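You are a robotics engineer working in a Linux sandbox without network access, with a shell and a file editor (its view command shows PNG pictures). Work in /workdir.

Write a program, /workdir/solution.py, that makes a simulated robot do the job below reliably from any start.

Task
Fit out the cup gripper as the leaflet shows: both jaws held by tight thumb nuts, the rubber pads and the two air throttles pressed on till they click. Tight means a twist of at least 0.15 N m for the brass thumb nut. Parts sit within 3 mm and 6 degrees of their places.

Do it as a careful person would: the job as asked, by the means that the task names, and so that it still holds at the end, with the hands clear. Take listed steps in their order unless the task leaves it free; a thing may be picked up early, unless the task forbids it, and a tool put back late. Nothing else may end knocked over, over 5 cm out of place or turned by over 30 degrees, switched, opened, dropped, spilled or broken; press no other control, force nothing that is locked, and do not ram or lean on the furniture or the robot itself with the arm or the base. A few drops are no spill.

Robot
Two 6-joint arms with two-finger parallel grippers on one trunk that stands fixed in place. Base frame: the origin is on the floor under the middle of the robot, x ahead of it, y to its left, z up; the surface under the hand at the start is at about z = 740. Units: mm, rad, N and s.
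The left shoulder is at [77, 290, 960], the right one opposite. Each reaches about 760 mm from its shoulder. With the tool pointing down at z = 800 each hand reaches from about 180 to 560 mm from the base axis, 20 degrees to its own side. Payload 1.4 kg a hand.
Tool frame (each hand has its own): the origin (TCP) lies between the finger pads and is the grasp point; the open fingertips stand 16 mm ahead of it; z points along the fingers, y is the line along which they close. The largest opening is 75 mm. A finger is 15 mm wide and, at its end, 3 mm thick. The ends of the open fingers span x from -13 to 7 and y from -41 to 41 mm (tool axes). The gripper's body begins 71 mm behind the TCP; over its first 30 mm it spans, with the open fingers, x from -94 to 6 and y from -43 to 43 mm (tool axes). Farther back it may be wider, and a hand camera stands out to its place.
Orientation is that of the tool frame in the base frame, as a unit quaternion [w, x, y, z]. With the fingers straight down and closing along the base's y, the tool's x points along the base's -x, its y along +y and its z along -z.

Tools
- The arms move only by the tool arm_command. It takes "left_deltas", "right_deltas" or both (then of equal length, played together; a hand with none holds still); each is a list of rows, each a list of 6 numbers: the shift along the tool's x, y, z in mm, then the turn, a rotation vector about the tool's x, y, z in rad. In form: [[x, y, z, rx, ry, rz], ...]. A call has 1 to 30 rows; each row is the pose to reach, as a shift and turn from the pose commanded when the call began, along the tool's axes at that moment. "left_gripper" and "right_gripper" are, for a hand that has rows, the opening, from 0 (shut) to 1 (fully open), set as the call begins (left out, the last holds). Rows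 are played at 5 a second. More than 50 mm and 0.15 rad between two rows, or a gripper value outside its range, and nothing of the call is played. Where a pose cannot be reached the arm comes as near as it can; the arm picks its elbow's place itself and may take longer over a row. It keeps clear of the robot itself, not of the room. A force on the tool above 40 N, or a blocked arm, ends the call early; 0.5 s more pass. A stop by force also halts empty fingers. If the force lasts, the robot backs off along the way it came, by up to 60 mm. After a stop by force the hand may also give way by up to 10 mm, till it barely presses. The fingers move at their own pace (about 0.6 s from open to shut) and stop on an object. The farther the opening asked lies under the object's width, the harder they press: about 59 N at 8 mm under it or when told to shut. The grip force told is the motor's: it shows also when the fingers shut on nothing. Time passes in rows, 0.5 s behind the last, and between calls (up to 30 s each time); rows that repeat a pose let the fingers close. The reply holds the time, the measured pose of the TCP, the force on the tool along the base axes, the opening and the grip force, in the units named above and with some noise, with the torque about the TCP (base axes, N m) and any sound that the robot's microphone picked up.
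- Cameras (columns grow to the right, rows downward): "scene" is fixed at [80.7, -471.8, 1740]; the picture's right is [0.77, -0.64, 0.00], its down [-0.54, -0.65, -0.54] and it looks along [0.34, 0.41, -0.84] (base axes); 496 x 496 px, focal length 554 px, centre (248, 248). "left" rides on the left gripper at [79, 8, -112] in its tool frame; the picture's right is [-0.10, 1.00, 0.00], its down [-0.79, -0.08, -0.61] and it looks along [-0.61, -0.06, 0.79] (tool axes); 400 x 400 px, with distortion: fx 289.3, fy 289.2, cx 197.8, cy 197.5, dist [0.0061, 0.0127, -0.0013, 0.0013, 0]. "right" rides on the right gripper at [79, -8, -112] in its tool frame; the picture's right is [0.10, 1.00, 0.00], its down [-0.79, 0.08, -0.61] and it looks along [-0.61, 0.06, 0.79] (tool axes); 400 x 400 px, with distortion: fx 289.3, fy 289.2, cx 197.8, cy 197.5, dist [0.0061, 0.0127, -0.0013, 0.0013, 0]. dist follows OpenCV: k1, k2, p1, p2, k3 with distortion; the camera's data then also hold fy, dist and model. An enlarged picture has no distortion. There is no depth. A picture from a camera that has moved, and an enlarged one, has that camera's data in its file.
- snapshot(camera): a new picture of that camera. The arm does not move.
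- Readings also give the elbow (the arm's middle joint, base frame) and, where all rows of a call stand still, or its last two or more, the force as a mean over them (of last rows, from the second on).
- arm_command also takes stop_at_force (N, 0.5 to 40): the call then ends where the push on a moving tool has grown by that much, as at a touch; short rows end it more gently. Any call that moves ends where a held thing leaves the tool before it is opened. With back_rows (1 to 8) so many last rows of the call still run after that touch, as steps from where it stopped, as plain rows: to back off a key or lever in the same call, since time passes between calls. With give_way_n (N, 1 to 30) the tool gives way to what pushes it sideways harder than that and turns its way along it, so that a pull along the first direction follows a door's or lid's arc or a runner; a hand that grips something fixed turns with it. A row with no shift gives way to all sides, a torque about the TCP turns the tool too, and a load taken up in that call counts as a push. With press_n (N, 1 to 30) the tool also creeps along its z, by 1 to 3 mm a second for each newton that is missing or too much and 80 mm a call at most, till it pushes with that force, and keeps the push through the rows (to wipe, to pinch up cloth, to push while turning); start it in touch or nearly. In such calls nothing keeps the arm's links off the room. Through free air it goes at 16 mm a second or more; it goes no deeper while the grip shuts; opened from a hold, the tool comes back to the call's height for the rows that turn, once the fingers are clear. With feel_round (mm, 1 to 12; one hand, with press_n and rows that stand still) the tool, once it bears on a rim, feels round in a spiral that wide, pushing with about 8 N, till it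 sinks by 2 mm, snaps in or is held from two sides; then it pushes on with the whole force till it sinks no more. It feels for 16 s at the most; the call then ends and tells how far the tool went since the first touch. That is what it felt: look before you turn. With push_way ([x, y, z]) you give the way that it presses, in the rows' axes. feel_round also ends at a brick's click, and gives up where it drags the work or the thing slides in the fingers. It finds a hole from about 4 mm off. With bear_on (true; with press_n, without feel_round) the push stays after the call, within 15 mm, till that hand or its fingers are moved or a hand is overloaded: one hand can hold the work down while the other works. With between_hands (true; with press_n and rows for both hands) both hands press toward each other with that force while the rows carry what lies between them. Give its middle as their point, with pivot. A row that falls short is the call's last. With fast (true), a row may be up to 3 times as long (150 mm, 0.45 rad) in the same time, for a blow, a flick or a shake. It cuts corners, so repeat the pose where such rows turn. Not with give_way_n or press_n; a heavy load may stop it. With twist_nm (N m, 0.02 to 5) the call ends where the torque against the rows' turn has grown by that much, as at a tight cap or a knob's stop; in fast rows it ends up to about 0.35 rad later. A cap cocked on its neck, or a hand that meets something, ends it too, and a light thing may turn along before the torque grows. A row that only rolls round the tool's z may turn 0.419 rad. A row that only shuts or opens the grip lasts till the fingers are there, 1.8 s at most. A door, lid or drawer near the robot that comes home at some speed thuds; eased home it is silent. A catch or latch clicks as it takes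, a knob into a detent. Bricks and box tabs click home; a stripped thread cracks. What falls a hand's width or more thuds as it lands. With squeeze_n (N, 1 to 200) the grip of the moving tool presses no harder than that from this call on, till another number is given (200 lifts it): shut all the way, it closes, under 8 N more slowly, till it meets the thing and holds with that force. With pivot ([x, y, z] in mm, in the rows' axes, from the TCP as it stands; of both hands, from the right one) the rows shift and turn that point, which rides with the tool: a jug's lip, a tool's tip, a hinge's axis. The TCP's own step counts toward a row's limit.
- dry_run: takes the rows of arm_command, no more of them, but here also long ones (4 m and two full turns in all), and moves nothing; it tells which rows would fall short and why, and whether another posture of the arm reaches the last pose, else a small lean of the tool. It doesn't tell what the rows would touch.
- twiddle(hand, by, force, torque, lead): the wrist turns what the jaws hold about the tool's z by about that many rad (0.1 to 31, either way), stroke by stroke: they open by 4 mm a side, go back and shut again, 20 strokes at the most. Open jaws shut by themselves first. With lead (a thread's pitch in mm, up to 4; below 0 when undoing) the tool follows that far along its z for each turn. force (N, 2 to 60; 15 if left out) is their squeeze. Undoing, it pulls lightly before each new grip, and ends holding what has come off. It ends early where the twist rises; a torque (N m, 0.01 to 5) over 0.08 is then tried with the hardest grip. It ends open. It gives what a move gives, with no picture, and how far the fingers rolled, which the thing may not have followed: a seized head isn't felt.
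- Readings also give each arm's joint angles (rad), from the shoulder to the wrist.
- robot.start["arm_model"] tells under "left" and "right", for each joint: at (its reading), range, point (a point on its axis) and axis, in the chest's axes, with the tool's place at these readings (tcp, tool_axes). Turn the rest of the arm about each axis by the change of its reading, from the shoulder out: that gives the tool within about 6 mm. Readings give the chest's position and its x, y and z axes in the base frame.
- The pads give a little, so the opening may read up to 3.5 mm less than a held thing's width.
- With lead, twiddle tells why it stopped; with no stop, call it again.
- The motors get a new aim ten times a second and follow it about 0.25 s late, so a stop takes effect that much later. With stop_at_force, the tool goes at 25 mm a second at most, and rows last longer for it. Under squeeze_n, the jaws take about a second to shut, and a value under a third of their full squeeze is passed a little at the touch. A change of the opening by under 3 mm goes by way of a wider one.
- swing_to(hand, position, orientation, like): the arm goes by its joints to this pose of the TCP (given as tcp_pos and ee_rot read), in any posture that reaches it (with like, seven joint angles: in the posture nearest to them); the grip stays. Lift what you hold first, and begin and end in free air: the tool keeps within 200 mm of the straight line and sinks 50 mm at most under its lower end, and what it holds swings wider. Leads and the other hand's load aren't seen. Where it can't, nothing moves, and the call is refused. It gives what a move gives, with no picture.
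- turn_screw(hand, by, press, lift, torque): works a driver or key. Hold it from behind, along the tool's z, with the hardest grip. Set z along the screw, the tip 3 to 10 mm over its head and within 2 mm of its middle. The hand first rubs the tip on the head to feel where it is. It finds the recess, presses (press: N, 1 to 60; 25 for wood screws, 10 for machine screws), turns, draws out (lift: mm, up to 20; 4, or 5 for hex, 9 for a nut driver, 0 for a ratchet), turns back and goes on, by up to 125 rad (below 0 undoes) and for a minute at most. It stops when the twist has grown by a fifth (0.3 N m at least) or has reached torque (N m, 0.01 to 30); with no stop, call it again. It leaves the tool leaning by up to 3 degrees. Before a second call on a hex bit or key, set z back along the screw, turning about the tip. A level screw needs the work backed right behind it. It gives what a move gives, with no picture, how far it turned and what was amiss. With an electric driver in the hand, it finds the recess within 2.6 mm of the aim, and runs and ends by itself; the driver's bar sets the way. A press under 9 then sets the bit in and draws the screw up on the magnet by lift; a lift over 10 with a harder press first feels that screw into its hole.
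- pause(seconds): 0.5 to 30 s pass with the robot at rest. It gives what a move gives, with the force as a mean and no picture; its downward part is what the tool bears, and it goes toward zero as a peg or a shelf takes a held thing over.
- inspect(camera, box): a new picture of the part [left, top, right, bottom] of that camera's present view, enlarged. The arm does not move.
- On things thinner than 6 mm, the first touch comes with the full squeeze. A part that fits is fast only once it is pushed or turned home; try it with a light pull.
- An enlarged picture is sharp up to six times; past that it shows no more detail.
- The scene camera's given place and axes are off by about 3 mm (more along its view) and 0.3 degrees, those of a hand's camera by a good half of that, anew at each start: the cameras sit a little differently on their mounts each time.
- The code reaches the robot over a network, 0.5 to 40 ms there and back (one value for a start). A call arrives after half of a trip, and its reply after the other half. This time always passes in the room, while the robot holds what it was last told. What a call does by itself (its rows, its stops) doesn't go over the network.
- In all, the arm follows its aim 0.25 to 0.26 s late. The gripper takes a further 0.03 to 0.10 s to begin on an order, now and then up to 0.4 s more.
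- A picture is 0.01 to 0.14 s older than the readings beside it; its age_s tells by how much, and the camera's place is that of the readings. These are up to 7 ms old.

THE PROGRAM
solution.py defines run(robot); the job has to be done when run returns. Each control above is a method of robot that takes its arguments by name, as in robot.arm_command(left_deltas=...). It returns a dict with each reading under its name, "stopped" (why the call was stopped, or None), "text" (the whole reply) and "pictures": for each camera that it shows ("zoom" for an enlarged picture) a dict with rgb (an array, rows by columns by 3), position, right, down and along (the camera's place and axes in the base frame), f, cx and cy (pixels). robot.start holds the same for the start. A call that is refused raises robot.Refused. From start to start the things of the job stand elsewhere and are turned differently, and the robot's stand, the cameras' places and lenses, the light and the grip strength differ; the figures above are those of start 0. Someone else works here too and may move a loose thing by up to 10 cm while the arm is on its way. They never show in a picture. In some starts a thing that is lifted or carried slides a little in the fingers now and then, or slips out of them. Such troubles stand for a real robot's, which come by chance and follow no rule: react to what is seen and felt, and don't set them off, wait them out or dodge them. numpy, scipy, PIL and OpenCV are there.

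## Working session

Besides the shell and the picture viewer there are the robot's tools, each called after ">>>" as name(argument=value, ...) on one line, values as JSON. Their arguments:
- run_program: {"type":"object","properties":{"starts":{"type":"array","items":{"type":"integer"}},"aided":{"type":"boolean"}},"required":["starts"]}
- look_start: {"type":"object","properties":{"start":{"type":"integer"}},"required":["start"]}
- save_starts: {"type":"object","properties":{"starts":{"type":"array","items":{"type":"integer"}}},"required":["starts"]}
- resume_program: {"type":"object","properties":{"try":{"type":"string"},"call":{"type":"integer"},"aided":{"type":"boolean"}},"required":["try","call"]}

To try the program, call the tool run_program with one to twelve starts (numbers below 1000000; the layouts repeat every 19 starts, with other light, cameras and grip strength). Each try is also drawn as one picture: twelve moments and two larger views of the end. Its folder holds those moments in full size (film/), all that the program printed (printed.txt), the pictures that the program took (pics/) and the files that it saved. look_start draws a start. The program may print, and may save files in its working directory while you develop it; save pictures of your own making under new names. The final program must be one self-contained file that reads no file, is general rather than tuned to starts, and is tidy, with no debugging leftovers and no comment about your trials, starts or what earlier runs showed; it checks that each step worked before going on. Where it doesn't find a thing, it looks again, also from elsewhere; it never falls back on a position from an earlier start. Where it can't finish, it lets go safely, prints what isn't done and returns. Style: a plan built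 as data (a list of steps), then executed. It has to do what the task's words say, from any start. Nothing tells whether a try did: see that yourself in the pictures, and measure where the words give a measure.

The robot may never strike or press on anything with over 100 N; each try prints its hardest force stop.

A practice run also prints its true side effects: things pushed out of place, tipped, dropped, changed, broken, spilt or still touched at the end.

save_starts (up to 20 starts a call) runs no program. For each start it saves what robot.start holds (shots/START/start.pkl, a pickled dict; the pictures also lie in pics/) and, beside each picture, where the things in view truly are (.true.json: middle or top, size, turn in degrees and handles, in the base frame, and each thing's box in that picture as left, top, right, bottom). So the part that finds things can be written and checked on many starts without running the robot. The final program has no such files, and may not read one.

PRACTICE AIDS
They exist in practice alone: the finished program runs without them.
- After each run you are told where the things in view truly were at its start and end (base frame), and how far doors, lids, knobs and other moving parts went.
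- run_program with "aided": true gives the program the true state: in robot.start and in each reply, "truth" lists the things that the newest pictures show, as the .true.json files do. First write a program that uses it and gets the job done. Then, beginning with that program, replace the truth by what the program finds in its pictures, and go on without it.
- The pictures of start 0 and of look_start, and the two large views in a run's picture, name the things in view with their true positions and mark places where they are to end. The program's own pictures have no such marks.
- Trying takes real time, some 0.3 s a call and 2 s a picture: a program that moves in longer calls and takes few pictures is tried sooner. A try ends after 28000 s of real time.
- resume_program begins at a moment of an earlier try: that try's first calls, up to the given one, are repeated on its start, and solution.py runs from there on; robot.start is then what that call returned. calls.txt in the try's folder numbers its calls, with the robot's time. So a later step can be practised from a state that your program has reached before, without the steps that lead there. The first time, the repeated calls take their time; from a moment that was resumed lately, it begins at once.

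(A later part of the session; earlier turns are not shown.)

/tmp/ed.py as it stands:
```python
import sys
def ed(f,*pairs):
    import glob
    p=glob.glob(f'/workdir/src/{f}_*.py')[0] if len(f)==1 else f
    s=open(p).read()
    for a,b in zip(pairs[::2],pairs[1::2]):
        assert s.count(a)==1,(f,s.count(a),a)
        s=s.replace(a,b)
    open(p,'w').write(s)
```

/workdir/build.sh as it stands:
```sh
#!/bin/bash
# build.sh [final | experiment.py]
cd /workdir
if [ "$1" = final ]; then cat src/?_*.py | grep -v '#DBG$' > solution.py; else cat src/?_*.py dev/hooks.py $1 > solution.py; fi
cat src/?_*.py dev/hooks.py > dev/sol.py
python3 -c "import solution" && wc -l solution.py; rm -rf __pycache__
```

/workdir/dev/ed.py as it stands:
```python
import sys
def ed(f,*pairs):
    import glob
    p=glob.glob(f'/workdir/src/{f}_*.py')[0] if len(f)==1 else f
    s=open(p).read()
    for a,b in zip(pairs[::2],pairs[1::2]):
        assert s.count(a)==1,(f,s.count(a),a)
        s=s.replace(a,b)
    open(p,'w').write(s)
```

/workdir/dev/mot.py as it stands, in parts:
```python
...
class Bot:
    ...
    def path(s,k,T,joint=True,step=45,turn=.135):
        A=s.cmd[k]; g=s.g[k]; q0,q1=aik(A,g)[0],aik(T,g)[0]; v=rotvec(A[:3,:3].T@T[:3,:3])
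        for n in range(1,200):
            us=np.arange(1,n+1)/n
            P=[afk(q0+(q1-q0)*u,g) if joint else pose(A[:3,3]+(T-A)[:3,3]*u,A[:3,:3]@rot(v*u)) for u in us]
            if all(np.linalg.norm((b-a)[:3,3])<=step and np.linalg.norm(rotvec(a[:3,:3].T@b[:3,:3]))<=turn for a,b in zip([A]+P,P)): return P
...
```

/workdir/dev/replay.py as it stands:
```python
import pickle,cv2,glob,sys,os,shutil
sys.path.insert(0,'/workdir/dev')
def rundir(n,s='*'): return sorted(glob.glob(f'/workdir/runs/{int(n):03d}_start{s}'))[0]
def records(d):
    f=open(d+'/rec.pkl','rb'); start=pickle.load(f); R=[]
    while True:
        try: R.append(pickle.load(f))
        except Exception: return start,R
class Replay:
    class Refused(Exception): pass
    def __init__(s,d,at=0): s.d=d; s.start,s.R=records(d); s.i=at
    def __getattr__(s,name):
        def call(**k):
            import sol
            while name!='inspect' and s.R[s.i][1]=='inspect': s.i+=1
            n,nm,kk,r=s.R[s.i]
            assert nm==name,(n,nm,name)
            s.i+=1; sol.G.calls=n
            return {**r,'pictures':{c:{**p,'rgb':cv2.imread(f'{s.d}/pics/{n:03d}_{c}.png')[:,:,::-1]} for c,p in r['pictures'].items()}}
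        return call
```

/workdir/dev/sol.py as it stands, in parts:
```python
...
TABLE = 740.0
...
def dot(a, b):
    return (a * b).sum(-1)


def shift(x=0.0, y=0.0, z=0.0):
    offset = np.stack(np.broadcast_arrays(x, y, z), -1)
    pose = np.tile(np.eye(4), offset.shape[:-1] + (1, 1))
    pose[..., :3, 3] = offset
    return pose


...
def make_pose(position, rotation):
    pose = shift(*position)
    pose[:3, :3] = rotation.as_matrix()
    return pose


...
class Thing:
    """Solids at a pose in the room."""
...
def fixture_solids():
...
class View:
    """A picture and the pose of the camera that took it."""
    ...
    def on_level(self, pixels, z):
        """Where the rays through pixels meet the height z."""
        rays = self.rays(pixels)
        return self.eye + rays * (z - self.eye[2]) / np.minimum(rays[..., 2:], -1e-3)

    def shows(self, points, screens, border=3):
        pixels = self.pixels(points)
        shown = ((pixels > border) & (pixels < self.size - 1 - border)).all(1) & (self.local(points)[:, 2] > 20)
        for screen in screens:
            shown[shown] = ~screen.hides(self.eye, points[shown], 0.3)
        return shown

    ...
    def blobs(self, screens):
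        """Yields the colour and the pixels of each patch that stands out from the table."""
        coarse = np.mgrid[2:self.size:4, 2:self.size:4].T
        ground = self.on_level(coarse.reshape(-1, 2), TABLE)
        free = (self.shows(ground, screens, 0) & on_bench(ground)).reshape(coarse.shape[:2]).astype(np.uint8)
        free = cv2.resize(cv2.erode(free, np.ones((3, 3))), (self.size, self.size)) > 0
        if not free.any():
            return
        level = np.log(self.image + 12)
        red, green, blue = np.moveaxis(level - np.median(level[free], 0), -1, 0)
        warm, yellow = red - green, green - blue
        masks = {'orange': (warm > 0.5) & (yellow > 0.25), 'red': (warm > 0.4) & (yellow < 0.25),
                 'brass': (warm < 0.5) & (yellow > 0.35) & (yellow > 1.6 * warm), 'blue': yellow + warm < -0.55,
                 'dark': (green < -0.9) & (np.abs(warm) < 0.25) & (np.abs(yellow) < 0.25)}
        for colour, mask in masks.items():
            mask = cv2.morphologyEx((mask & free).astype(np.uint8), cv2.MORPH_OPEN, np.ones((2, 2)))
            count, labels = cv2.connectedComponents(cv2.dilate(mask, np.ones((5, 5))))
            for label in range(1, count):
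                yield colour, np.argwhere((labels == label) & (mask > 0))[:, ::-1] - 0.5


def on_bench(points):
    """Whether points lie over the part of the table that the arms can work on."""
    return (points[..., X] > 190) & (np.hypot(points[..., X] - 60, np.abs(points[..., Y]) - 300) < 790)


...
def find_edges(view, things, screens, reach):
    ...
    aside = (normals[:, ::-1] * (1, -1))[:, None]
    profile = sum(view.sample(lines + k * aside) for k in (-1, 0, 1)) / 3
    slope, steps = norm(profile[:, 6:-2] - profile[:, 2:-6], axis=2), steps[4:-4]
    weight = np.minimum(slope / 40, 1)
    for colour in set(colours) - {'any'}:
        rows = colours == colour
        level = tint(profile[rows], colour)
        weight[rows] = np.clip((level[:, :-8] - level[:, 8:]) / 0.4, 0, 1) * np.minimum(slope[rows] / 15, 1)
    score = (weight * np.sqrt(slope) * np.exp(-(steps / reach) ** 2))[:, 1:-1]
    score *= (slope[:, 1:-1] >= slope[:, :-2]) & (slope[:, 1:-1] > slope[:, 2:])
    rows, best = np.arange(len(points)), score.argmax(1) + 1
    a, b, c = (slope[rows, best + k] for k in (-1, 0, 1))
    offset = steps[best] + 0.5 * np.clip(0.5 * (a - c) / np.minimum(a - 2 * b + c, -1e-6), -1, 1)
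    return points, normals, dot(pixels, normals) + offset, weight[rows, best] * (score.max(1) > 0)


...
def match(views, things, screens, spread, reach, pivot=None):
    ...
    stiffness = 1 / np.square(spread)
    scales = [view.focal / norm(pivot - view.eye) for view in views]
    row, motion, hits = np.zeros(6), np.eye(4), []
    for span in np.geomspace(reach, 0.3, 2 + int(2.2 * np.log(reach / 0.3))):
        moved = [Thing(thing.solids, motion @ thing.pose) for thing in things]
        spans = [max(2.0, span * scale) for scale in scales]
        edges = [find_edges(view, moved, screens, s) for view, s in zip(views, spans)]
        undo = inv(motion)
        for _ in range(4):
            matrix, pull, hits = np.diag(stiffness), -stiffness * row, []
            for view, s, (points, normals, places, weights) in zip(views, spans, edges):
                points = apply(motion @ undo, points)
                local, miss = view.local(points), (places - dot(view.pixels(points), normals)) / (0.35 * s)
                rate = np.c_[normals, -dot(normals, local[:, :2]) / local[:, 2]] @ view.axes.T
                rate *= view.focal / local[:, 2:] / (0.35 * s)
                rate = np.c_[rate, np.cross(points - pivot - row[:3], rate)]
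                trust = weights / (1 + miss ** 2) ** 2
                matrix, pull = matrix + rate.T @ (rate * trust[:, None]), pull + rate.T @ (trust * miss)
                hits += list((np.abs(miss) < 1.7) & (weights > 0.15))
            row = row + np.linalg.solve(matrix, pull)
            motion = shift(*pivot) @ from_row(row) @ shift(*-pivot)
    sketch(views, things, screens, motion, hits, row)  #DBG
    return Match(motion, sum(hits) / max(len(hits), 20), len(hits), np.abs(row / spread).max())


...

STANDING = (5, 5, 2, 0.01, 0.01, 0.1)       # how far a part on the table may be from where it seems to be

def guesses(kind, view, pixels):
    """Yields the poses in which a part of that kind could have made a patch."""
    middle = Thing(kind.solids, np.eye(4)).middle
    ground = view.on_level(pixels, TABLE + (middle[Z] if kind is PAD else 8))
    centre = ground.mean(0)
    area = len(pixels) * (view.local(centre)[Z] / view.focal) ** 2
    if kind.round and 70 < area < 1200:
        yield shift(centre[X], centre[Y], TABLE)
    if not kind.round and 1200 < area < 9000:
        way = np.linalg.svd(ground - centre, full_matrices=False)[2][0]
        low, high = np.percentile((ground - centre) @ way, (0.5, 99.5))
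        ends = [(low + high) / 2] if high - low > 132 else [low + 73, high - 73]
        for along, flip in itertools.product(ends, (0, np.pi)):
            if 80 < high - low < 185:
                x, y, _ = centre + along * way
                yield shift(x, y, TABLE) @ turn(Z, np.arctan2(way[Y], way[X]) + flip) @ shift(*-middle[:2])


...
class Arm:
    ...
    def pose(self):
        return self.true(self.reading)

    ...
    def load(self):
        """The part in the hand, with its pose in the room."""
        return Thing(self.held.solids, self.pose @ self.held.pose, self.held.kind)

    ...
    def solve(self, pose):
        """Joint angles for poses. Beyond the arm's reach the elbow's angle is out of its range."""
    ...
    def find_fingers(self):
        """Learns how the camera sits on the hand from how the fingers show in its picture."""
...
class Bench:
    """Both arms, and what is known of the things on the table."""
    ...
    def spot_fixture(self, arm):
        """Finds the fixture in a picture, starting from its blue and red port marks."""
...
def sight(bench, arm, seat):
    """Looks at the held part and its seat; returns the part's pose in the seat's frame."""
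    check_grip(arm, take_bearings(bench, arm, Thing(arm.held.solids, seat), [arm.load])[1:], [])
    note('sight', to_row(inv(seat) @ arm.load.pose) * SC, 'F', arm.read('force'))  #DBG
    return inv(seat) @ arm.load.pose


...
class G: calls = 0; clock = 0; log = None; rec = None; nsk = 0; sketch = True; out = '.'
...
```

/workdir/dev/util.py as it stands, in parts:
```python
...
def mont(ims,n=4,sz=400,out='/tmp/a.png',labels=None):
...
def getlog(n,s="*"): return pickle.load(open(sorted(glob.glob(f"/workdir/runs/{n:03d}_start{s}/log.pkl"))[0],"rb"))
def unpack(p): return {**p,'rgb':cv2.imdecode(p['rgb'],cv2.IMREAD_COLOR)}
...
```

>>> run_program(starts=[0,1,3,9], aided=true)

```text
start 0: the program ran to its end; ended at 187 s after 176 calls; force stops 0; side effects: none; picture: runs/012_start0/film.png
truly, at the start (base frame, mm): left gripper jaw middle [423.0, -113.0, 755.0], turned -101.0 degrees; right gripper jaw middle [410.0, 144.0, 755.0], turned 75.0 degrees; brass thumb nut middle [451.0, -280.0, 747.0], turned 2.0 degrees; brass thumb nut middle [475.0, -397.0, 747.0], turned 121.0 degrees; rubber grip pad middle [374.0, 396.0, 752.0], turned -85.0 degrees; rubber grip pad middle [436.0, 208.0, 752.0], turned -123.0 degrees; rubber grip pad middle [483.0, 233.0, 752.0], turned -88.0 degrees; rubber grip pad middle [589.0, 288.0, 752.0], turned 114.0 degrees; blue air throttle middle [556.0, -444.0, 757.0], turned -81.0 degrees; red air throttle middle [629.0, -151.0, 757.0], turned -8.0 degrees
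truly, at the end (base frame, mm): left gripper jaw middle [528.0, 59.0, 821.0], turned -90.0 degrees; right gripper jaw middle [528.0, -19.0, 821.0], turned -90.0 degrees; brass thumb nut middle [451.0, -280.0, 747.0], turned 2.0 degrees; brass thumb nut middle [475.0, -397.0, 747.0], turned 121.0 degrees; rubber grip pad middle [374.0, 396.0, 752.0], turned -85.0 degrees; rubber grip pad middle [436.0, 208.0, 752.0], turned -123.0 degrees; rubber grip pad middle [483.0, 233.0, 752.0], turned -88.0 degrees; rubber grip pad middle [589.0, 288.0, 752.0], turned 114.0 degrees; blue air throttle middle [556.0, -444.0, 757.0], turned -81.0 degrees; red air throttle middle [629.0, -151.0, 757.0], turned -8.0 degrees

start 1: the program ran to its end; ended at 177 s after 123 calls; force stops 0; side effects: none; picture: runs/012_start1/film.png
truly, at the start (base frame, mm): left gripper jaw middle [367.0, -23.0, 755.0], turned -131.0 degrees; right gripper jaw middle [350.0, 128.0, 755.0], turned -175.0 degrees; brass thumb nut middle [557.0, -77.0, 747.0], turned 163.0 degrees; brass thumb nut middle [464.0, -162.0, 747.0], turned 153.0 degrees; rubber grip pad middle [482.0, 351.0, 752.0], turned 4.0 degrees; rubber grip pad middle [555.0, 205.0, 752.0], turned -83.0 degrees; rubber grip pad middle [507.0, 287.0, 752.0], turned -52.0 degrees; rubber grip pad middle [601.0, 230.0, 752.0], turned 147.0 degrees; blue air throttle middle [493.0, -254.0, 757.0], turned 172.0 degrees; red air throttle middle [692.0, -177.0, 757.0], turned 103.0 degrees
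truly, at the end (base frame, mm): left gripper jaw middle [367.0, -23.0, 755.0], turned -131.0 degrees; right gripper jaw middle [350.0, 128.0, 755.0], turned -175.0 degrees; brass thumb nut middle [557.0, -77.0, 747.0], turned 163.0 degrees; brass thumb nut middle [464.0, -162.0, 747.0], turned 153.0 degrees; rubber grip pad middle [482.0, 351.0, 752.0], turned 4.0 degrees; rubber grip pad middle [555.0, 205.0, 752.0], turned -83.0 degrees; rubber grip pad middle [507.0, 287.0, 752.0], turned -52.0 degrees; rubber grip pad middle [601.0, 230.0, 752.0], turned 147.0 degrees; blue air throttle middle [493.0, -254.0, 757.0], turned 172.0 degrees; red air throttle middle [692.0, -177.0, 757.0], turned 103.0 degrees
else bench.fixture).pose @ shift(*step.place))
    ~~~~~~~~~~^^^^^^^^^^^^^^^^^^^^^^^^^^^^^^^^^^^^^^^^^^^^^^^^^^^^^^^^^^^^^^^^^^^^^^^^^^^^^^^^^^^^^^^^^^^^^^
  File "solution.py", line 1068, in seat_jaw
    leg = fetch(bench, step.kind, seat)
  File "solution.py", line 1013, in fetch
    raise Setback(f'the {kind.name} could not be picked up')
<run_path>.Setback: the left jaw could not be picked up

start 3: the program ran to its end; ended at 18 s after 16 calls; force stops 0; side effects: none; picture: runs/012_start3/film.png
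truly, at the start (base frame, mm): left gripper jaw middle [513.0, -176.0, 755.0], turned 85.0 degrees; right gripper jaw middle [619.0, 181.0, 755.0], turned 117.0 degrees; brass thumb nut middle [533.0, -298.0, 747.0], turned 63.0 degrees; brass thumb nut middle [449.0, -249.0, 747.0], turned 172.0 degrees; rubber grip pad middle [375.0, 396.0, 752.0], turned 160.0 degrees; rubber grip pad middle [430.0, 326.0, 752.0], turned 67.0 degrees; rubber grip pad middle [566.0, 367.0, 752.0], turned 28.0 degrees; rubber grip pad middle [690.0, 311.0, 752.0], turned 67.0 degrees; blue air throttle middle [485.0, -374.0, 757.0], turned 99.0 degrees; red air throttle middle [765.0, -229.0, 757.0], turned 17.0 degrees
truly, at the end (base frame, mm): left gripper jaw middle [513.0, -176.0, 755.0], turned 85.0 degrees; right gripper jaw middle [619.0, 181.0, 755.0], turned 117.0 degrees; brass thumb nut middle [449.0, -249.0, 747.0], turned 172.0 degrees; rubber grip pad middle [375.0, 396.0, 752.0], turned 160.0 degrees; rubber grip pad middle [430.0, 326.0, 752.0], turned 67.0 degrees; rubber grip pad middle [566.0, 367.0, 752.0], turned 28.0 degrees; rubber grip pad middle [690.0, 311.0, 752.0], turned 67.0 degrees; red air throttle middle [765.0, -229.0, 757.0], turned 17.0 degrees; gripper leaflet middle [877.0, 48.0, 873.0], turned -88.0 degrees
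t recent call last):
  File "solution.py", line 1153, in run
    try: (globals().get('experiment') or _run)(Tap(robot))
         ~~~~~~~~~~~~~~~~~~~~~~~~~~~~~~~~~~~~~^^^^^^^^^^^^
  File "solution.py", line 1098, in run
    bench.survey()
    ~~~~~~~~~~~~^^
  File "solution.py", line 775, in survey
    raise Setback('the cup gripper was not found')
<run_path>.Setback: the cup gripper was not found

start 9: the program ran to its end; ended at 190 s after 167 calls; force stops 0; side effects: none; picture: runs/012_start9/film.png
truly, at the start (base frame, mm): left gripper jaw middle [376.0, -93.0, 755.0], turned 167.0 degrees; right gripper jaw middle [495.0, 145.0, 755.0], turned 19.0 degrees; brass thumb nut middle [505.0, -126.0, 747.0], turned 154.0 degrees; brass thumb nut middle [501.0, -258.0, 747.0], turned 130.0 degrees; rubber grip pad middle [553.0, 325.0, 752.0], turned 124.0 degrees; rubber grip pad middle [413.0, 75.0, 752.0], turned -65.0 degrees; rubber grip pad middle [438.0, 248.0, 752.0], turned 120.0 degrees; rubber grip pad middle [701.0, 175.0, 752.0], turned -76.0 degrees; blue air throttle middle [424.0, -308.0, 757.0], turned -124.0 degrees; red air throttle middle [626.0, -211.0, 757.0], turned -173.0 degrees
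truly, at the end (base frame, mm): left gripper jaw middle [528.0, 9.0, 821.0], turned -90.0 degrees; right gripper jaw middle [528.0, -68.0, 821.0], turned -90.0 degrees; brass thumb nut middle [505.0, -126.0, 747.0], turned 154.0 degrees; brass thumb nut middle [501.0, -258.0, 747.0], turned 130.0 degrees; rubber grip pad middle [553.0, 325.0, 752.0], turned 124.0 degrees; rubber grip pad middle [413.0, 75.0, 752.0], turned -65.0 degrees; rubber grip pad middle [438.0, 248.0, 752.0], turned 120.0 degrees; rubber grip pad middle [701.0, 175.0, 752.0], turned -76.0 degrees; blue air throttle middle [424.0, -308.0, 757.0], turned -124.0 degrees; red air throttle middle [626.0, -211.0, 757.0], turned -173.0 degrees
```

```bash
cd /workdir; cut -c1-230 runs/012_start0/notes.txt; echo; head -30 runs/012_start1/notes.txt | cut -c1-230; cat runs/012_start3/notes.txt | head -3; ls runs/012_start3/sk; ls runs/012_start1/sk | tail -20
```

```text
[7 8s] fingers right 0.992 [ 1.9   2.69 -1.46 -0.   -0.   -0.  ]
[10 10s] calib [0. 0. 0. 0. 0. 0.] [-0.   -0.39 -0.5  -0.99 -7.82 -4.25] [565.34  18.59 740.     0.     0.    -0.01] [0.   0.   0.   0.04 0.01 0.02]
[12 10s] found rubber pad [440.5  205.65 754.89] -0.056
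[13 10s] found rubber pad [487.24 230.32 754.5 ] -0.055
[14 10s] found red throttle [ 623.4  -153.27  762.28] 0.047
[16 10s] found right jaw [415.5  146.86 754.02] 2.873
[18 14s] calib [0. 0. 0. 0. 0. 0.] [-0.    3.49 -3.37 -3.71 -4.48 -5.67] [566.02  19.58 740.     0.     0.    -0.01] [0.35 0.56 0.58 0.83 0.98 0.16]
[20 14s] found rubber pad [595.07 283.02 753.49] -0.001
[21 14s] found rubber pad [382.55 394.02 753.29] -0.056
[23 18s] calib [0. 0. 0. 0. 0. 0.] [  0.     1.22   1.42  -3.46   0.45 -19.48] [563.54  21.11 740.     0.     0.     0.  ] [0.91 1.33 1.4  1.1  0.97 0.46]
[25 18s] found rubber pad [587.03 287.97 755.79] -0.046
[27 18s] gone rubber pad [595.07 283.02 753.49]
[30 21s] found thumb nut [ 448.77 -279.41  748.5 ] -0.049
[32 21s] gone rubber pad [440.5  205.65 754.89]
[32 21s] gone rubber pad [487.24 230.32 754.5 ]
[35 24s] found thumb nut [ 473.85 -398.71  749.84] 0.04
[36 24s] found blue throttle [ 553.87 -444.88  760.65] 0.039
[39 24s] found left jaw [ 422.99 -115.16  752.47] -0.193
[44 32s] fingers left 0.97 [ 3.03  0.04 -3.85 -0.   -0.    0.  ]
[45 32s] calib [ 4.81 -1.24  7.85 24.06  7.88 55.49] [ 11.65  -0.34   3.81  -4.36   1.67 -22.17] [559.22  27.15 740.     0.     0.     0.02] [0.83 1.4  1.51 0.89 0.74 0.42]
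[51 36s] calib [ 9.34 13.92 -7.59 24.49  2.21 68.8 ] [  6.44   1.74   0.6   -3.07  -0.31 -17.75] [561.7   24.16 740.     0.     0.     0.01] [0.9  1.3  1.36 1.23 1.11 0.48]
[55 39s] calib [ 9.2   8.9  -2.6  24.76  2.79 66.9 ] [  9.14   2.11   0.03  -2.84  -0.65 -16.97] [560.95  25.45 740.     0.     0.     0.01] [1.15 1.28 1.82 1.29 1.18 0.5 ]
[63 43s] found rubber pad [430.88 211.49 755.61] -0.065
[64 43s] found rubber pad [477.22 236.74 755.12] -0.066
[72 49s] found rubber pad [362.93 404.75 755.95] 0.008
[72 49s] gone rubber pad [382.55 394.02 753.29]
[72 49s] CHECKPOINT begin left jaw
[76 53s] found left jaw [ 421.83 -108.76  752.78] -0.183
[76 53s] leg left jaw [np.float64(4.5), np.float64(7.3)] left tilt 0.6 from [ 479.17 -125.47  736.92] -0.183 to [586.34  58.69 805.9 ] 0.009 True
[86 71s] found left jaw [ 422.18 -109.46  753.17] -0.184
[86 71s] leg left jaw [np.float64(4.4), np.float64(7.2)] left tilt 0.6 from [ 479.53 -126.2   737.39] -0.184 to [586.34  58.69 805.9 ] 0.009 True
[89 79s] pick 0 miss [ -0.24   1.26 -37.8 ] part [ 478.96 -127.17  743.48   -0.      0.     -0.18]
[91 83s] pick 1 miss [-1.76 -1.19 -0.01] part [ 477.9  -128.62  743.73   -0.     -0.     -0.18]
[93 85s] pick 2 miss [-0.62  0.4  -0.44] part [ 477.84 -128.51  743.86   -0.      0.     -0.18]
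[94 86s] gripped 23.0 59.0
[96 88s] held moved [ 0.74  0.12  0.16  9.01 -4.26 -0.23]
[97 90s] CHECKPOINT hover left jaw
[99 90s] bearings 0.88 370 [-1.28 -0.21  1.25] [-0.14  3.05 -1.11]
[99 90s] held moved [ 0.12 -0.14 -0.13 -4.19  2.3  -0.82]
[99 90s] sight [ 0.94  1.75 35.92 -3.13  3.33  3.12] F [ 0.5  0.2 -0.2]
[102 94s] bearings 0.86 391 [ 0.82  0.61 -0.36] [-0.82 -2.85  2.49]
[102 94s] held moved [-0.25 -0.03  0.08 -1.17  1.45  0.56]
[102 94s] sight [-1.58  0.46 21.14  0.91 11.49  0.38] F [-1.7  0.6  0.1]
[105 96s] bearings 0.86 393 [0.5  1.01 0.54] [-0.92 -0.9  -0.54]
[105 96s] held moved [ 0.12 -0.03 -0.08 -0.13 -0.59 -0.46]
[105 96s] sight [-1.11  0.63 22.11  3.75  5.55  1.13] F [ 4.8 -3.3 -0.2]
[108 99s] bearings 0.87 390 [-0.65 -0.77 -0.45] [1.56 1.98 0.17]
[108 99s] held moved [ 0.01 -0.01  0.   -1.01  0.12  0.47]
[108 99s] sight [-0.94  1.27 23.02 -0.8   6.16  0.79] F [ 0.   0.2 -1.1]
[109 102s] lower 15.2 0 [ 0.96  0.09 16.67 -3.66 -0.22  4.15] F [ 6.5 -3.3 -0.2] {}
[111 102s] bearings 0.85 382 [ 0.35 -0.07 -0.13] [-1.59 -1.2   2.17]
[111 102s] held moved [-0.14  0.03  0.06  0.51  0.74  0.51]
[111 102s] sight [ 0.49  0.17 16.85 -1.55  1.71  2.5 ] F [ 6.5 -3.3 -0.2]
[112 104s] lower 9.0 0.5 [ 0.04 -0.5   5.65 -0.38  1.67 -1.34] F [-2.1  1.1 -0.6] {}
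[114 104s] bearings 0.87 390 [-0.35 -0.77 -0.24] [ 2.97 -0.7   0.09]
[114 104s] held moved [ 0.3   0.11 -0.12  3.22 -1.79  0.09]
[114 104s] sight [ 0.71  0.4   5.76 -0.13  0.6  -1.34] F [-2.1  1.1 -0.6]
[115 107s] lower 0.0 0.5 [ 0.9   0.77  0.28 -1.8  -1.87  4.49] F [ 6.2 -3.2  0.9] {}
[116 109s] lower 0 4.0 [-0.23 -0.57 -1.36 -3.94  0.46 -2.47] F [ 3.  -1.9  3.4] {}
[118 109s] bearings 0.85 396 [-0.84 -0.83 -1.45] [-0.26  1.06 -1.16]
[118 109s] held moved [-0.04 -0.07 -0.01 -0.26  1.17 -0.26]
[118 109s] sight [ 0.57  0.18  0.09 -3.95  0.57 -1.57] F [ 3.  -1.9  3.4]
[119 111s] lower 0 0.0 [ 0.67 -0.34  1.45 -2.44 -3.81  1.  ] F [-5.9  3.5 -0.1] {}
[123 113s] bearings 0.88 472 [0.66 0.54 1.51] [ 0.29 -0.72  1.26]
[123 113s] seated [ 0.15  0.27 -0.09 11.18 -0.32 -0.73]
[123 113s] CHECKPOINT begin right jaw
[126 116s] found right jaw [405.03 150.56 756.39] 2.893
[126 116s] leg right jaw [np.float64(160.1), np.float64(168.2), np.float64(8.6), np.float64(12.7)] left tilt 0.0 from [345.93 159.59 740.78] 2.893 to [284.18 109.61 740.  ] 1.571 False
[128 120s] pick 0 miss [  0.77   0.03 -42.19] part [347.32 158.15 739.39   0.02   0.     2.89]
[130 123s] pick 1 miss [-0.63 -0.96  0.37] part [346.76 156.74 739.89   0.02  -0.     2.89]
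[131 125s] gripped 23.0 59.6
[133 126s] held moved [ 0.13 -0.17  0.14 -8.82 -2.2  -9.87]
[135 131s] held moved [ 0.23 -0.01  0.33 -1.31 -1.21  0.99]
[136 134s] set down [284.54 109.16 741.41  -0.    -0.     1.57] [-1.2  1.   3.4]
[138 136s] leg right jaw [np.float64(160.0), np.float64(4.0)] right tilt 0.6 from [284.54 109.16 741.41] 1.572 to [586.96  -7.31 805.9 ] 0.009 True
[141 146s] pick 0 miss [ -1.04   2.09 -42.49] part [284.81 111.91 741.64   0.    -0.01   1.57]
[143 149s] pick 1 miss [0.83 2.   0.08] part [285.05 112.94 741.63   0.    -0.     1.57]
[145 152s] pick 2 miss [ 0.04 -0.1  -0.08] part [285.14 112.97 741.77   0.    -0.     1.57]
[146 153s] gripped 23.0 59.3
[148 155s] held moved [ 0.62  0.07 -0.54 -1.03  1.05  2.8 ]
[149 159s] CHECKPOINT hover right jaw
[151 159s] bearings 0.9 446 [ 1.18 -1.39  1.23] [ 0.57 -4.14 -5.58]
[151 159s] held moved [-0.   -0.05  0.09 -0.94 -3.01 -0.1 ]
[151 159s] sight [-2.33  2.18 36.69 -1.47  5.82 11.4 ] F [-0.9 -0.3  0.5]
[154 163s] bearings 0.88 444 [-0.52  0.73  0.11] [1.33 1.21 1.18]
[154 163s] held moved [-0.25  0.05  0.05  4.03  0.52 -0.55]
[154 163s] sight [-0.84 -1.19 21.36  0.29  3.31 -1.09] F [1.4 0.7 0.9]
[157 166s] bearings 0.88 449 [-0.82  1.53 -0.3 ] [-0.66 -0.85  3.94]
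[157 166s] held moved [-0.11 -0.05  0.07 -0.12  1.28 -0.97]
[157 166s] sight [-0.48 -1.01 21.39 -2.22  7.36 -2.75] F [-5.1 -4.  -0.1]
[160 168s] bearings 0.86 463 [ 0.45 -0.69  0.19] [ 0.14  2.12 -2.29]
[160 168s] held moved [ 0.08  0.01 -0.05  0.06  0.42  0.  ]
[160 168s] sight [-1.64 -0.13 23.09 -4.84  3.75  0.86] F [-0.5  0.  -0.5]
[161 170s] lower 15.2 0 [ 0.11 -0.42 16.82 -2.39 -4.49 -0.5 ] F [-2.4 -1.2  0. ] {}
[163 170s] bearings 0.87 438 [-0.07 -0.19 -0.11] [-0.03 -1.65  0.4 ]
[163 170s] held moved [ 0.07  0.01 -0.01 -1.5  -0.95  0.24]
[163 170s] sight [ 0.27 -0.22 16.92 -3.85 -3.79 -0.67] F [-2.4 -1.2  0. ]
[164 173s] lower 9.0 0.5 [-0.36  0.79  7.46 -1.32  0.03 -1.98] F [4.6 3.6 1. ] {}
[166 173s] bearings 0.9 428 [-0.63  1.32  0.44] [-1.43  0.72  1.8 ]
[166 173s] held moved [ 0.41 -0.02 -0.17 -1.51 -2.26  0.66]
[166 173s] sight [ 0.66 -0.57  6.84 -1.4  -2.96 -3.13] F [4.6 3.6 1. ]
[167 176s] lower 0.0 0.5 [ 1.68 -2.41 -0.1  -0.23 -0.44 -6.92] F [7.9 5.3 0.8] {}
[168 178s] lower 0 4.0 [-0.01 -0.53 -1.86  0.56  3.34 -2.5 ] F [ 0.2 -0.9  2.9] {}
[170 178s] bearings 0.88 442 [-0.81 -0.23 -1.53] [ 0.27  3.26 -0.79]
[170 178s] held moved [-0.17 -0.07  0.05 -0.75  2.57 -1.38]
[170 178s] sight [ 0.63 -0.37 -0.28 -0.5   2.66 -3.08] F [ 0.2 -0.9  2.9]
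[171 180s] lower 0 0.0 [ 1.54  0.06  1.99  1.93 -7.49 -4.47] F [ 7.5  4.3 -0.2] {}
[175 183s] bearings 0.91 516 [ 1.36 -0.62  1.2 ] [ 0.71 -4.15 -0.7 ]
[175 183s] seated [  0.29  -0.37  -0.35 -10.4    0.56  -2.96]
[175 183s] CHECKPOINT end
[176 187s] cpu 18.01

[7 8s] fingers right 0.962 [ 2.35  1.09 -0.35  0.   -0.   -0.  ]
[10 10s] calib [0. 0. 0. 0. 0. 0.] [ -0.     2.16   1.52  -0.34 -30.78 -14.62] [565.83  66.51 740.     0.     0.    -0.  ] [0.   0.   0.01 0.13 0.01 0.07]
[12 10s] found rubber pad [509.78 281.29 754.16] -0.061
[13 10s] found rubber pad [485.44 345.93 753.97] -0.043
[14 10s] found thumb nut [558.12 -80.92 748.97] 0.059
[16 13s] calib [0. 0. 0. 0. 0. 0.] [ -0.     2.67   2.19  -2.66 -36.99  -2.01] [568.31  63.3  740.     0.     0.    -0.02] [0.22 0.74 0.48 0.54 0.75 0.32]
[18 13s] found rubber pad [563.04 195.13 754.22] -0.001
[19 13s] found rubber pad [609.2  219.45 753.95] 0.017
[22 16s] calib [0. 0. 0. 0. 0. 0.] [ -0.    -1.1    8.15  -2.48 -32.37 -14.48] [565.46  64.44 740.     0.     0.    -0.01] [0.43 1.49 0.9  1.09 0.71 0.61]
[24 16s] found rubber pad [556.42 199.38 754.51] -0.049
[24 16s] gone rubber pad [563.04 195.13 754.22]
[24 16s] gone rubber pad [609.2  219.45 753.95]
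[27 20s] found rubber pad [600.43 220.63 748.78] 0.049
[28 20s] found red throttle [ 681.37 -185.04  758.69] 0.045
[29 20s] found thumb nut [ 461.61 -168.63  746.4 ] 0.091
[30 20s] found blue throttle [ 485.84 -259.88  760.3 ] 0.019
[31 20s] found left jaw [369.57 -27.02 750.13] -0.712
[38 30s] fingers left 0.992 [ 2.16 -1.14 -0.52 -0.   -0.    0.  ]
[39 30s] calib [-19.89  -2.24   0.94 -32.    12.6   13.04] [ -3.21  -0.19   6.74  -2.02 -32.48 -14.26] [566.84  62.93 740.     0.     0.    -0.01] [0.5  1.5  0.85 1.12 0.72 0.61]
[42 34s] calib [-16.64   6.33  -7.63 -30.51  10.56  20.49] [ -5.1    1.59   3.97  -0.96 -33.85 -11.4 ] [568.13  61.77 740.     0.     0.    -0.01] [0.56 1.5  0.84 1.34 0.95 0.63]
[46 37s] calib [-16.09  -0.33  -0.19 -31.23   9.42  18.63] [ -1.71   2.02   3.3   -0.7  -34.17 -10.7 ] [567.05  63.45 740.     0.     0.    -0.01] [1.1  1.5  1.59 1.68 1.   0.63]
[48 37s] found red throttle [ 688.47 -174.8   759.16] 0.057
[48 37s] gone red throttle [ 681.37 -185.04  758.69]
[51 40s] found right jaw [355.72 124.56 753.44] -1.509
[55 45s] CHECKPOINT begin left jaw
[59 50s] found rubber pad [602.11 220.73 752.31] 0.11
[60 50s] found left jaw [369.91 -26.85 752.73] -0.717
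[60 50s] leg left jaw [np.float64(3.2), np.float64(12.8)] left tilt 0.5 from [410.95 -70.42 737.38] -0.717 to [593.15  96.13 805.9 ] -0.012 True
[68 67s] found left jaw [370.1  -26.36 752.54] -0.713
[68 67s] leg left jaw [np.float64(3.2), np.float64(12.8)] left tilt 0.5 from [411.3  -69.81 737.27] -0.713 to [593.15  96.13 805.9 ] -0.012 True
[7 9s] fingers right 0.985 [-1.59  2.48  0.58 -0.   -0.    0.  ]
[16 18s] Traceback (most recent call last):
  File "solution.py", line 1153, in run
0007_0001.jpg
0109_0148.jpg
0109_0149.jpg
0109_0150.jpg
0109_0151.jpg
0110_0152.jpg
0110_0153.jpg
0110_0154.jpg
0110_0155.jpg
0113_0156.jpg
0117_0157.jpg
0118_0158.jpg
0118_0159.jpg
0118_0160.jpg
0118_0161.jpg
0118_0162.jpg
0119_0163.jpg
0119_0164.jpg
0119_0165.jpg
0119_0166.jpg
0122_0167.jpg
```

```bash
cd /workdir; cat > dev/sk.py <<'E'
#!/usr/bin/env python3
# sk.py ncol size item... ; item = run:start:call[:k] (sketch) or run:start:pCALL (plain picture)
import sys,glob,cv2,numpy as np
sys.path.insert(0,'/workdir/dev')
from util import mont
from replay import rundir
ims=[];lab=[]
for it in sys.argv[3:]:
    r,s,cs,*k=it.split(':'); d='/tmp' if r=='t' else rundir(r,s)
    for c in cs.split(','):
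        if c[0]=='p':
            a,_,b=c[1:].partition('-')
            for n in range(int(a),int(b or a)+1):
                for f in glob.glob(f'{d}/pics/{n:03d}_*.png'): ims.append((255*(cv2.imread(f)[::-1,::-1,::-1]/255.)**.75).astype(np.uint8)); lab.append(f'{s}:{n}')
        else:
            F=sorted(glob.glob(f'{d}/sk/{int(c):04d}_*.jpg'))
            for f in ([F[int(k[0])]] if k else F):
                im=cv2.imread(f)[:,:,::-1]
                for j in range(im.shape[1]//600): ims.append(im[:,600*j:600*j+600]); lab.append('')
mont(ims,int(sys.argv[1]),int(sys.argv[2]),'/tmp/a.png',lab); print(len(ims))
E
chmod +x dev/sk.py; ls runs/012_start0/sk | awk -F_ '{print $1}' | uniq -c | awk '{printf "%s:%s ",$2+0,$1}'; echo; sed -n 76,90p runs/012_start0/calls.txt | tr '\n' ';';  sed -n 60,70p runs/012_start1/calls.txt | tr '\n' ';'; dev/sk.py 4 400 12:3:p8-12 12:1:p63 12:0:89,91,99,123
```

```text
7:1 8:2 10:3 11:1 12:2 13:2 14:2 15:10 16:8 18:3 19:1 20:2 21:3 23:3 24:1 25:4 26:2 27:1 29:3 30:2 31:2 32:1 34:1 35:2 36:2 37:3 38:10 39:8 41:1 44:1 45:2 46:2 47:3 48:2 49:1 51:3 52:3 53:3 55:2 56:1 57:2 58:2 59:2 60:1 62:1 63:2 64:2 65:3 66:1 68:2 69:1 71:1 72:3 75:6 76:4 79:1 83:1 84:4 85:6 86:4 89:1 91:1 93:1 96:1 99:2 102:2 105:2 108:2 111:2 114:2 118:2 123:2 125:4 126:4 128:1 130:1 133:1 135:1 141:1 143:1 145:1 148:1 151:2 154:2 157:2 160:2 163:2 166:2 170:2 175:2 
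76 53.8 s inspect;77 56.8 s arm_command;78 61.7 s arm_command;79 61.7 s inspect;80 63.4 s arm_command;81 67.7 s arm_command;82 70.7 s arm_command;83 70.7 s inspect;84 70.7 s inspect;85 70.9 s inspect;86 71.3 s inspect;87 74.3 s arm_command;88 79.2 s arm_command;89 79.2 s inspect;90 82.6 s arm_command;60 50.7 s inspect;61 54.0 s arm_command;62 58.3 s arm_command;63 58.4 s inspect;64 60.0 s arm_command;65 63.7 s arm_command;66 67.0 s arm_command;67 67.0 s inspect;68 67.4 s inspect;69 70.8 s arm_command;70 75.2 s arm_command;11
```

View /tmp/a.png

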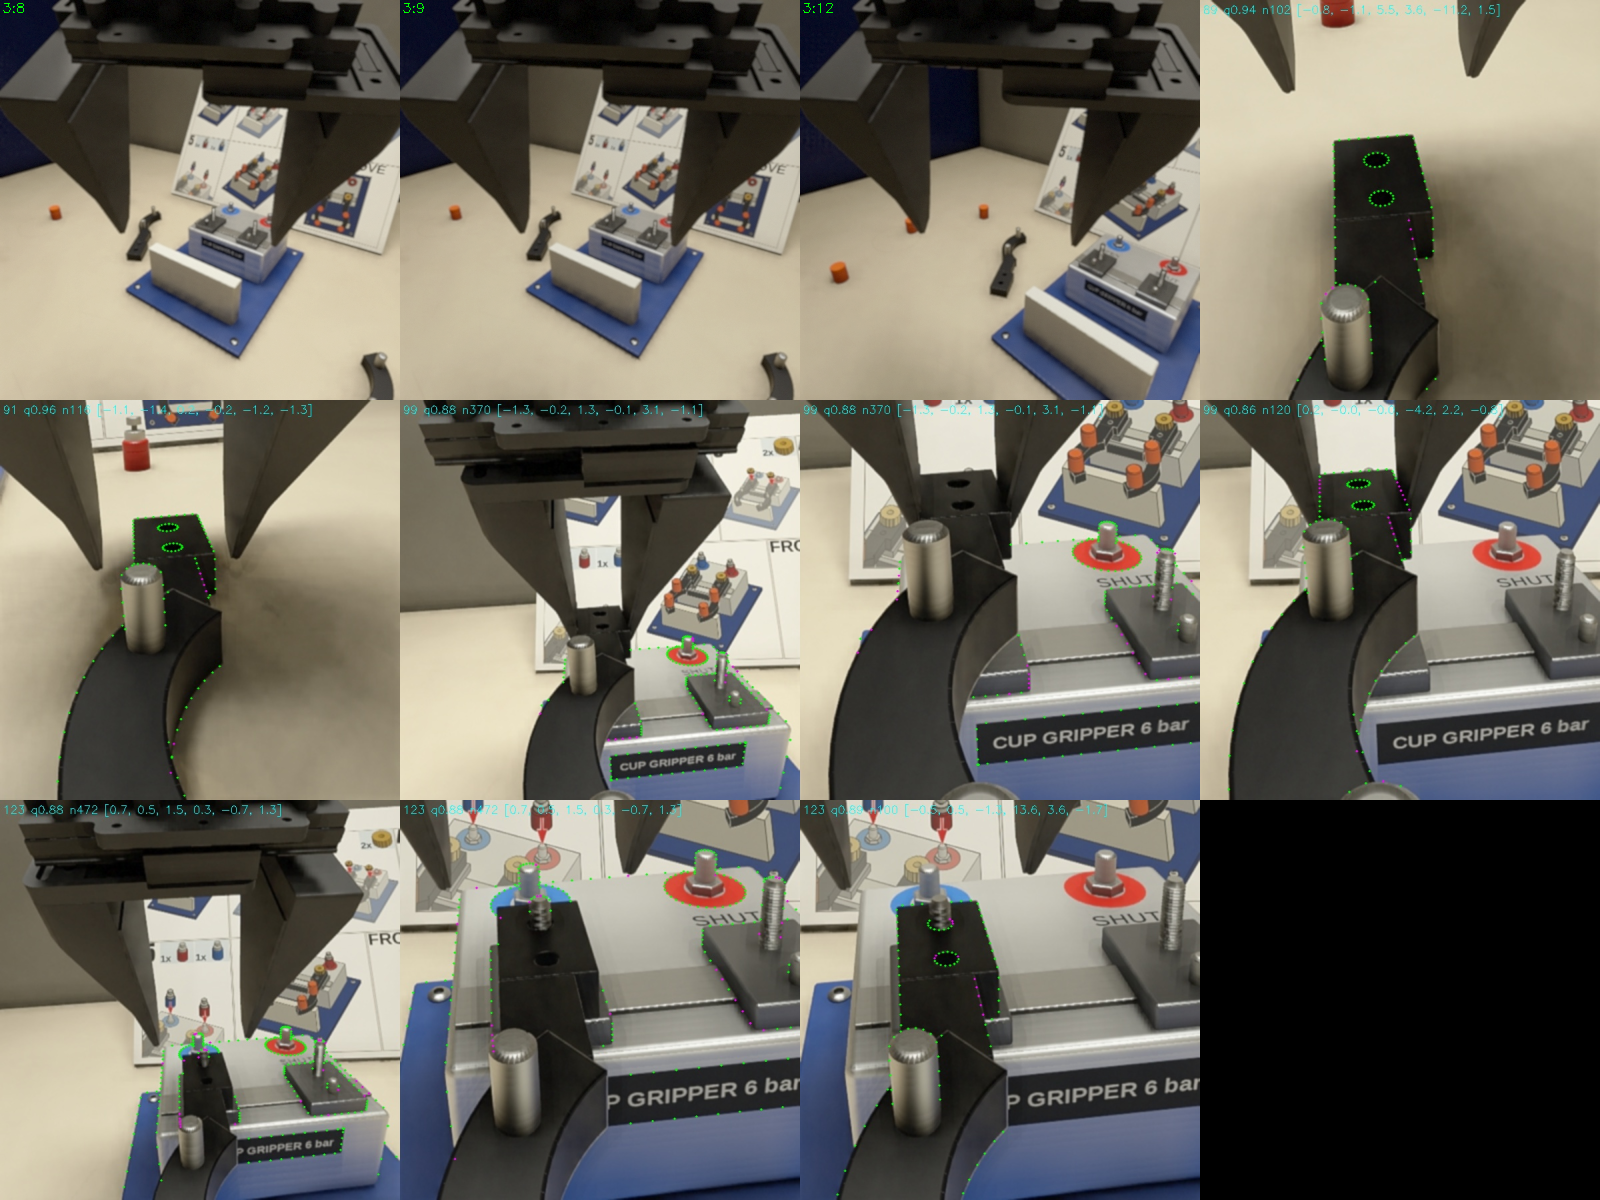

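```bash
cd /workdir; dev/sk.py 4 400 12:0:79 12:1:63 12:0:86:0 12:1:60:0 12:0:25:-1 12:0:27 12:0:p32 12:0:p72
```

```text
8
```

View /tmp/a.png

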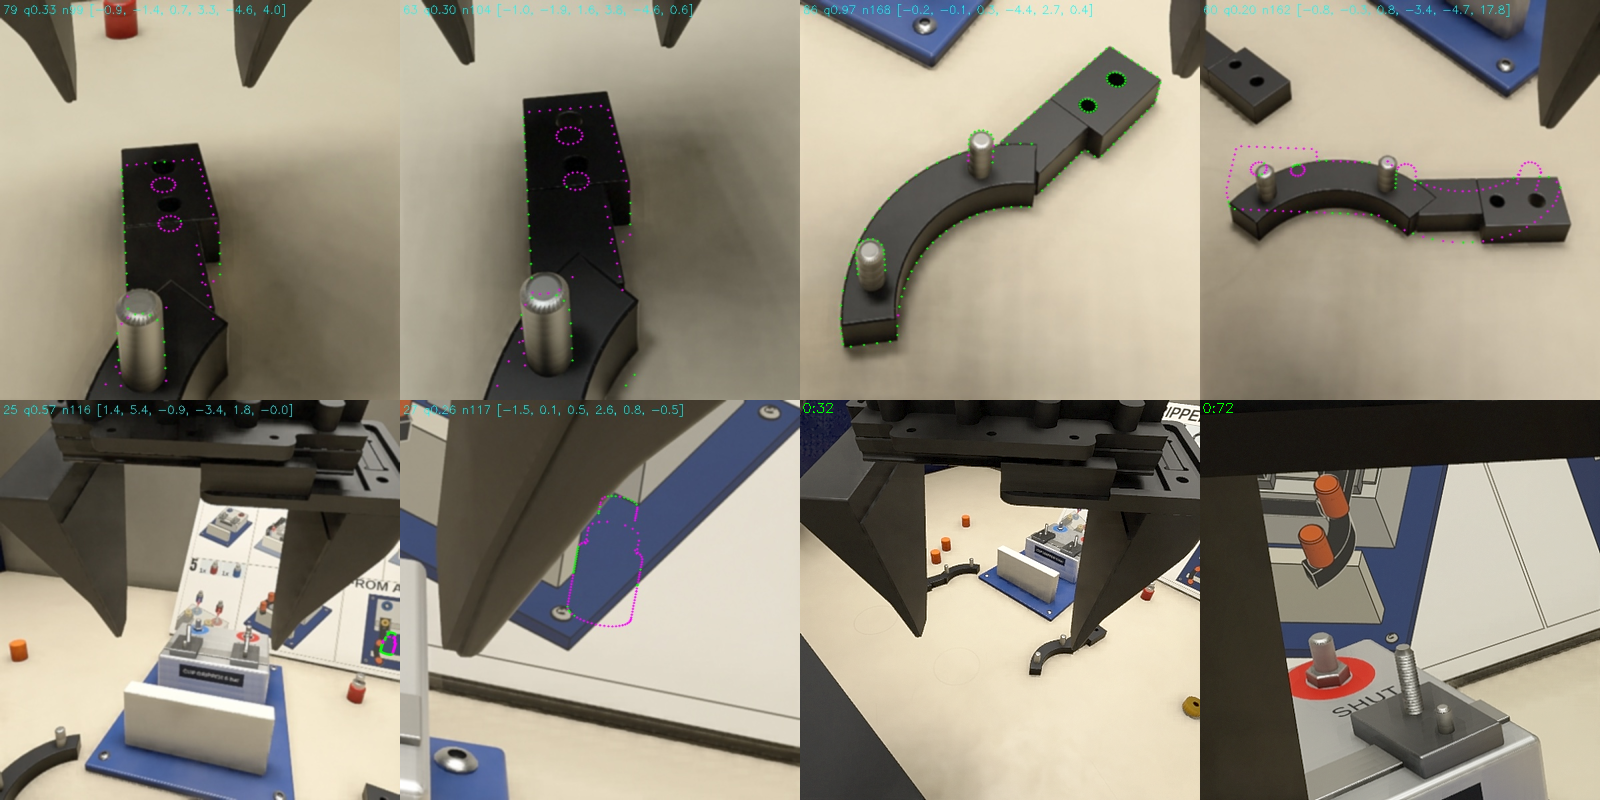

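```bash
cd /workdir/dev; python3 - <<'E'
from ed import ed
ed('c','''    score = (weight * np.sqrt(slope) * np.exp(-(steps / reach) ** 2))[:, 1:-1]
    score *= (slope[:, 1:-1] >= slope[:, :-2]) & (slope[:, 1:-1] > slope[:, 2:])
    rows, best = np.arange(len(points)), score.argmax(1) + 1
''','''    score, rows = weight * np.sqrt(slope), np.arange(len(points))
    score[:, 1:-1] *= (slope[:, 1:-1] >= slope[:, :-2]) & (slope[:, 1:-1] > slope[:, 2:])
    # Edges are preferred near the one slide of the whole outline that most of them agree on.
    slides = np.mgrid[-1:1:21j, -1:1:21j].reshape(2, -1)
    slides = slides[:, norm(slides, axis=0) <= 1]
    columns = np.searchsorted(steps, reach * normals @ slides - 0.25).clip(0, len(steps) - 1)
    votes = gaussian_filter1d(score, 1 + reach / 4)[rows[:, None], columns].sum(0)
    agreed = reach * normals @ slides[:, np.argmax(votes * (1 - 0.25 * dot(slides.T, slides.T)))]
    best = (score * np.exp(-((steps - agreed[:, None]) / max(2, reach / 2)) ** 2))[:, 1:-1].argmax(1) + 1
''','weight[rows, best] * (score.max(1) > 0)','weight[rows, best] * (score[rows, best] > 0)',
'for _ in range(4):\n            matrix','for tolerance in (4, 2, 1, 1):\n            matrix','trust = weights / (1 + miss ** 2) ** 2','trust = weights / (1 + (miss / tolerance) ** 2) ** 2',
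'''        ground = self.on_level(coarse.reshape(-1, 2), TABLE)
        free = (self.shows(ground, screens, 0) & on_bench(ground)).reshape(coarse.shape[:2]).astype(np.uint8)
        free = cv2.resize(cv2.erode(free, np.ones((3, 3))), (self.size, self.size)) > 0
        if not free.any():
            return
        level = np.log(self.image + 12)
        red, green, blue = np.moveaxis(level - np.median(level[free], 0), -1, 0)
''','''        ground = self.on_level(coarse, TABLE)
        free = self.shows(ground.reshape(-1, 3), screens, 0).reshape(coarse.shape[:2])
        level = np.log(self.image + 12)
        table = level[2::4, 2::4][free & on_bench(ground)]
        if not len(table):
            return
        free = cv2.resize(cv2.erode(free.astype(np.uint8), np.ones((3, 3))), (self.size, self.size)) > 0
        red, green, blue = np.moveaxis(level - np.median(table, 0), -1, 0)
''','''    area = len(pixels) *''','''    area = on_bench(centre) * len(pixels) *''',
'STANDING = (5, 5, 2, 0.01, 0.01, 0.1)  ','STANDING = (5, 5, 3, 0.015, 0.015, 0.1)')
E
cd ..; ./build.sh; cat > /tmp/t2.py <<'E'
import sys; sys.path.insert(0,'dev')
import pickle,time
import sol
from sol import *
import util,replay
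G.log=open('/dev/null','w'); G.out='/tmp'; G.sketch=False
class Fake:
    def __init__(s,st): s.start=st
data={}
for st in (1,20):
    L=util.getlog(6,st); start=pickle.load(open('shots/1/start.pkl','rb'))
    b=Bench(Fake(start)); F=shift(558,66,740); done=set()
    for e in L:
      for p in e['pics']:
        p=util.unpack(p)
        if len(p['rgb'])!=400 or p['f']>300: continue
        arm=min(b.arms,key=lambda a:norm(np.array(e['r'][a.side+'_tcp_pos'])-p['position'])); arm.reply=e['r']
        arm.look=lambda *a,arm=arm,p=p:View(p,arm.pose@arm.mount)
        if not arm.mount_known:
            arm.mount=inv(arm.reading)@make_pose(p['position'],Rotation.from_matrix(np.transpose([p[k] for k in('right','down','along')]))); arm.find_fingers()
        b.fixture=Thing(fixture_solids(),F); s=b.spot_fixture(arm)
        if s: data.setdefault(st+100,[]).append((arm.sign,arm.solve(arm.reading),inv(s.pose)@arm.pose))
    print(st,len(data.get(st+100,[])))
pickle.dump(data,open('/tmp/sight.pkl','wb'))
E
python3 /tmp/t2.py; grep -c "no checkpoint" runs/012_start0/notes.txt; ls runs/012_start0/ck
```

```text
1162 solution.py
0
123.pkl
149.pkl
175.pkl
72.pkl
97.pklTraceback (most recent call last):
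  File "/tmp/t2.py", line 14, in <module>
    for p in e['pics']:
             ~^^^^^^^^
TypeError: tuple indices must be integers or slices, not str
```

```bash
cd /workdir; tail -22 runs/006_start1/solution.py
```

```text
    keep('scene',r,[sc,zoom('scene',sc,box(-115,115,95,0,50)),zoom('scene',sc,box(-10,100,60,50,80))])
    rng=np.random.default_rng(0)
    for side,g in (('left',1),('right',-1)):
        n=0
        while n<14:
            base=np.arctan2(71-300*g,520)
            yaw=base+rng.uniform(-1.3,1.3) if n>3 else base+rng.uniform(-.3,.3); tilt=rng.uniform(-0.1,0.7); R=attitude(yaw,tilt)
            dist=rng.uniform(200,330)
            cam=np.array([79,8*g,-112.]); d=np.array([0,0,30.])-cam; d/=np.linalg.norm(d)
            p=F+[40,0,55]-R@(cam+d*dist)
            T=pose(p,R)
            if p[2]<865 or not ok(T,g): continue
            try:
                if n==0: go(side,pose([430,150*g,960],attitude(base,0.2)))
                go(side,T)
            except robot.Refused as e: print('refused',e); continue
            n+=1
            r=robot.pause(seconds=0.5)
            keep(side,r,[robot.inspect(camera=side,box=[0,0,400,400])['pictures']['zoom'],robot.inspect(camera=side,box=[100,20,300,220])['pictures']['zoom'],T])
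        go(side,pose([430,150*g,960],attitude(base,0.2)))
        go(side,park[side])
    pickle.dump(log,open('log.pkl','wb'))
```

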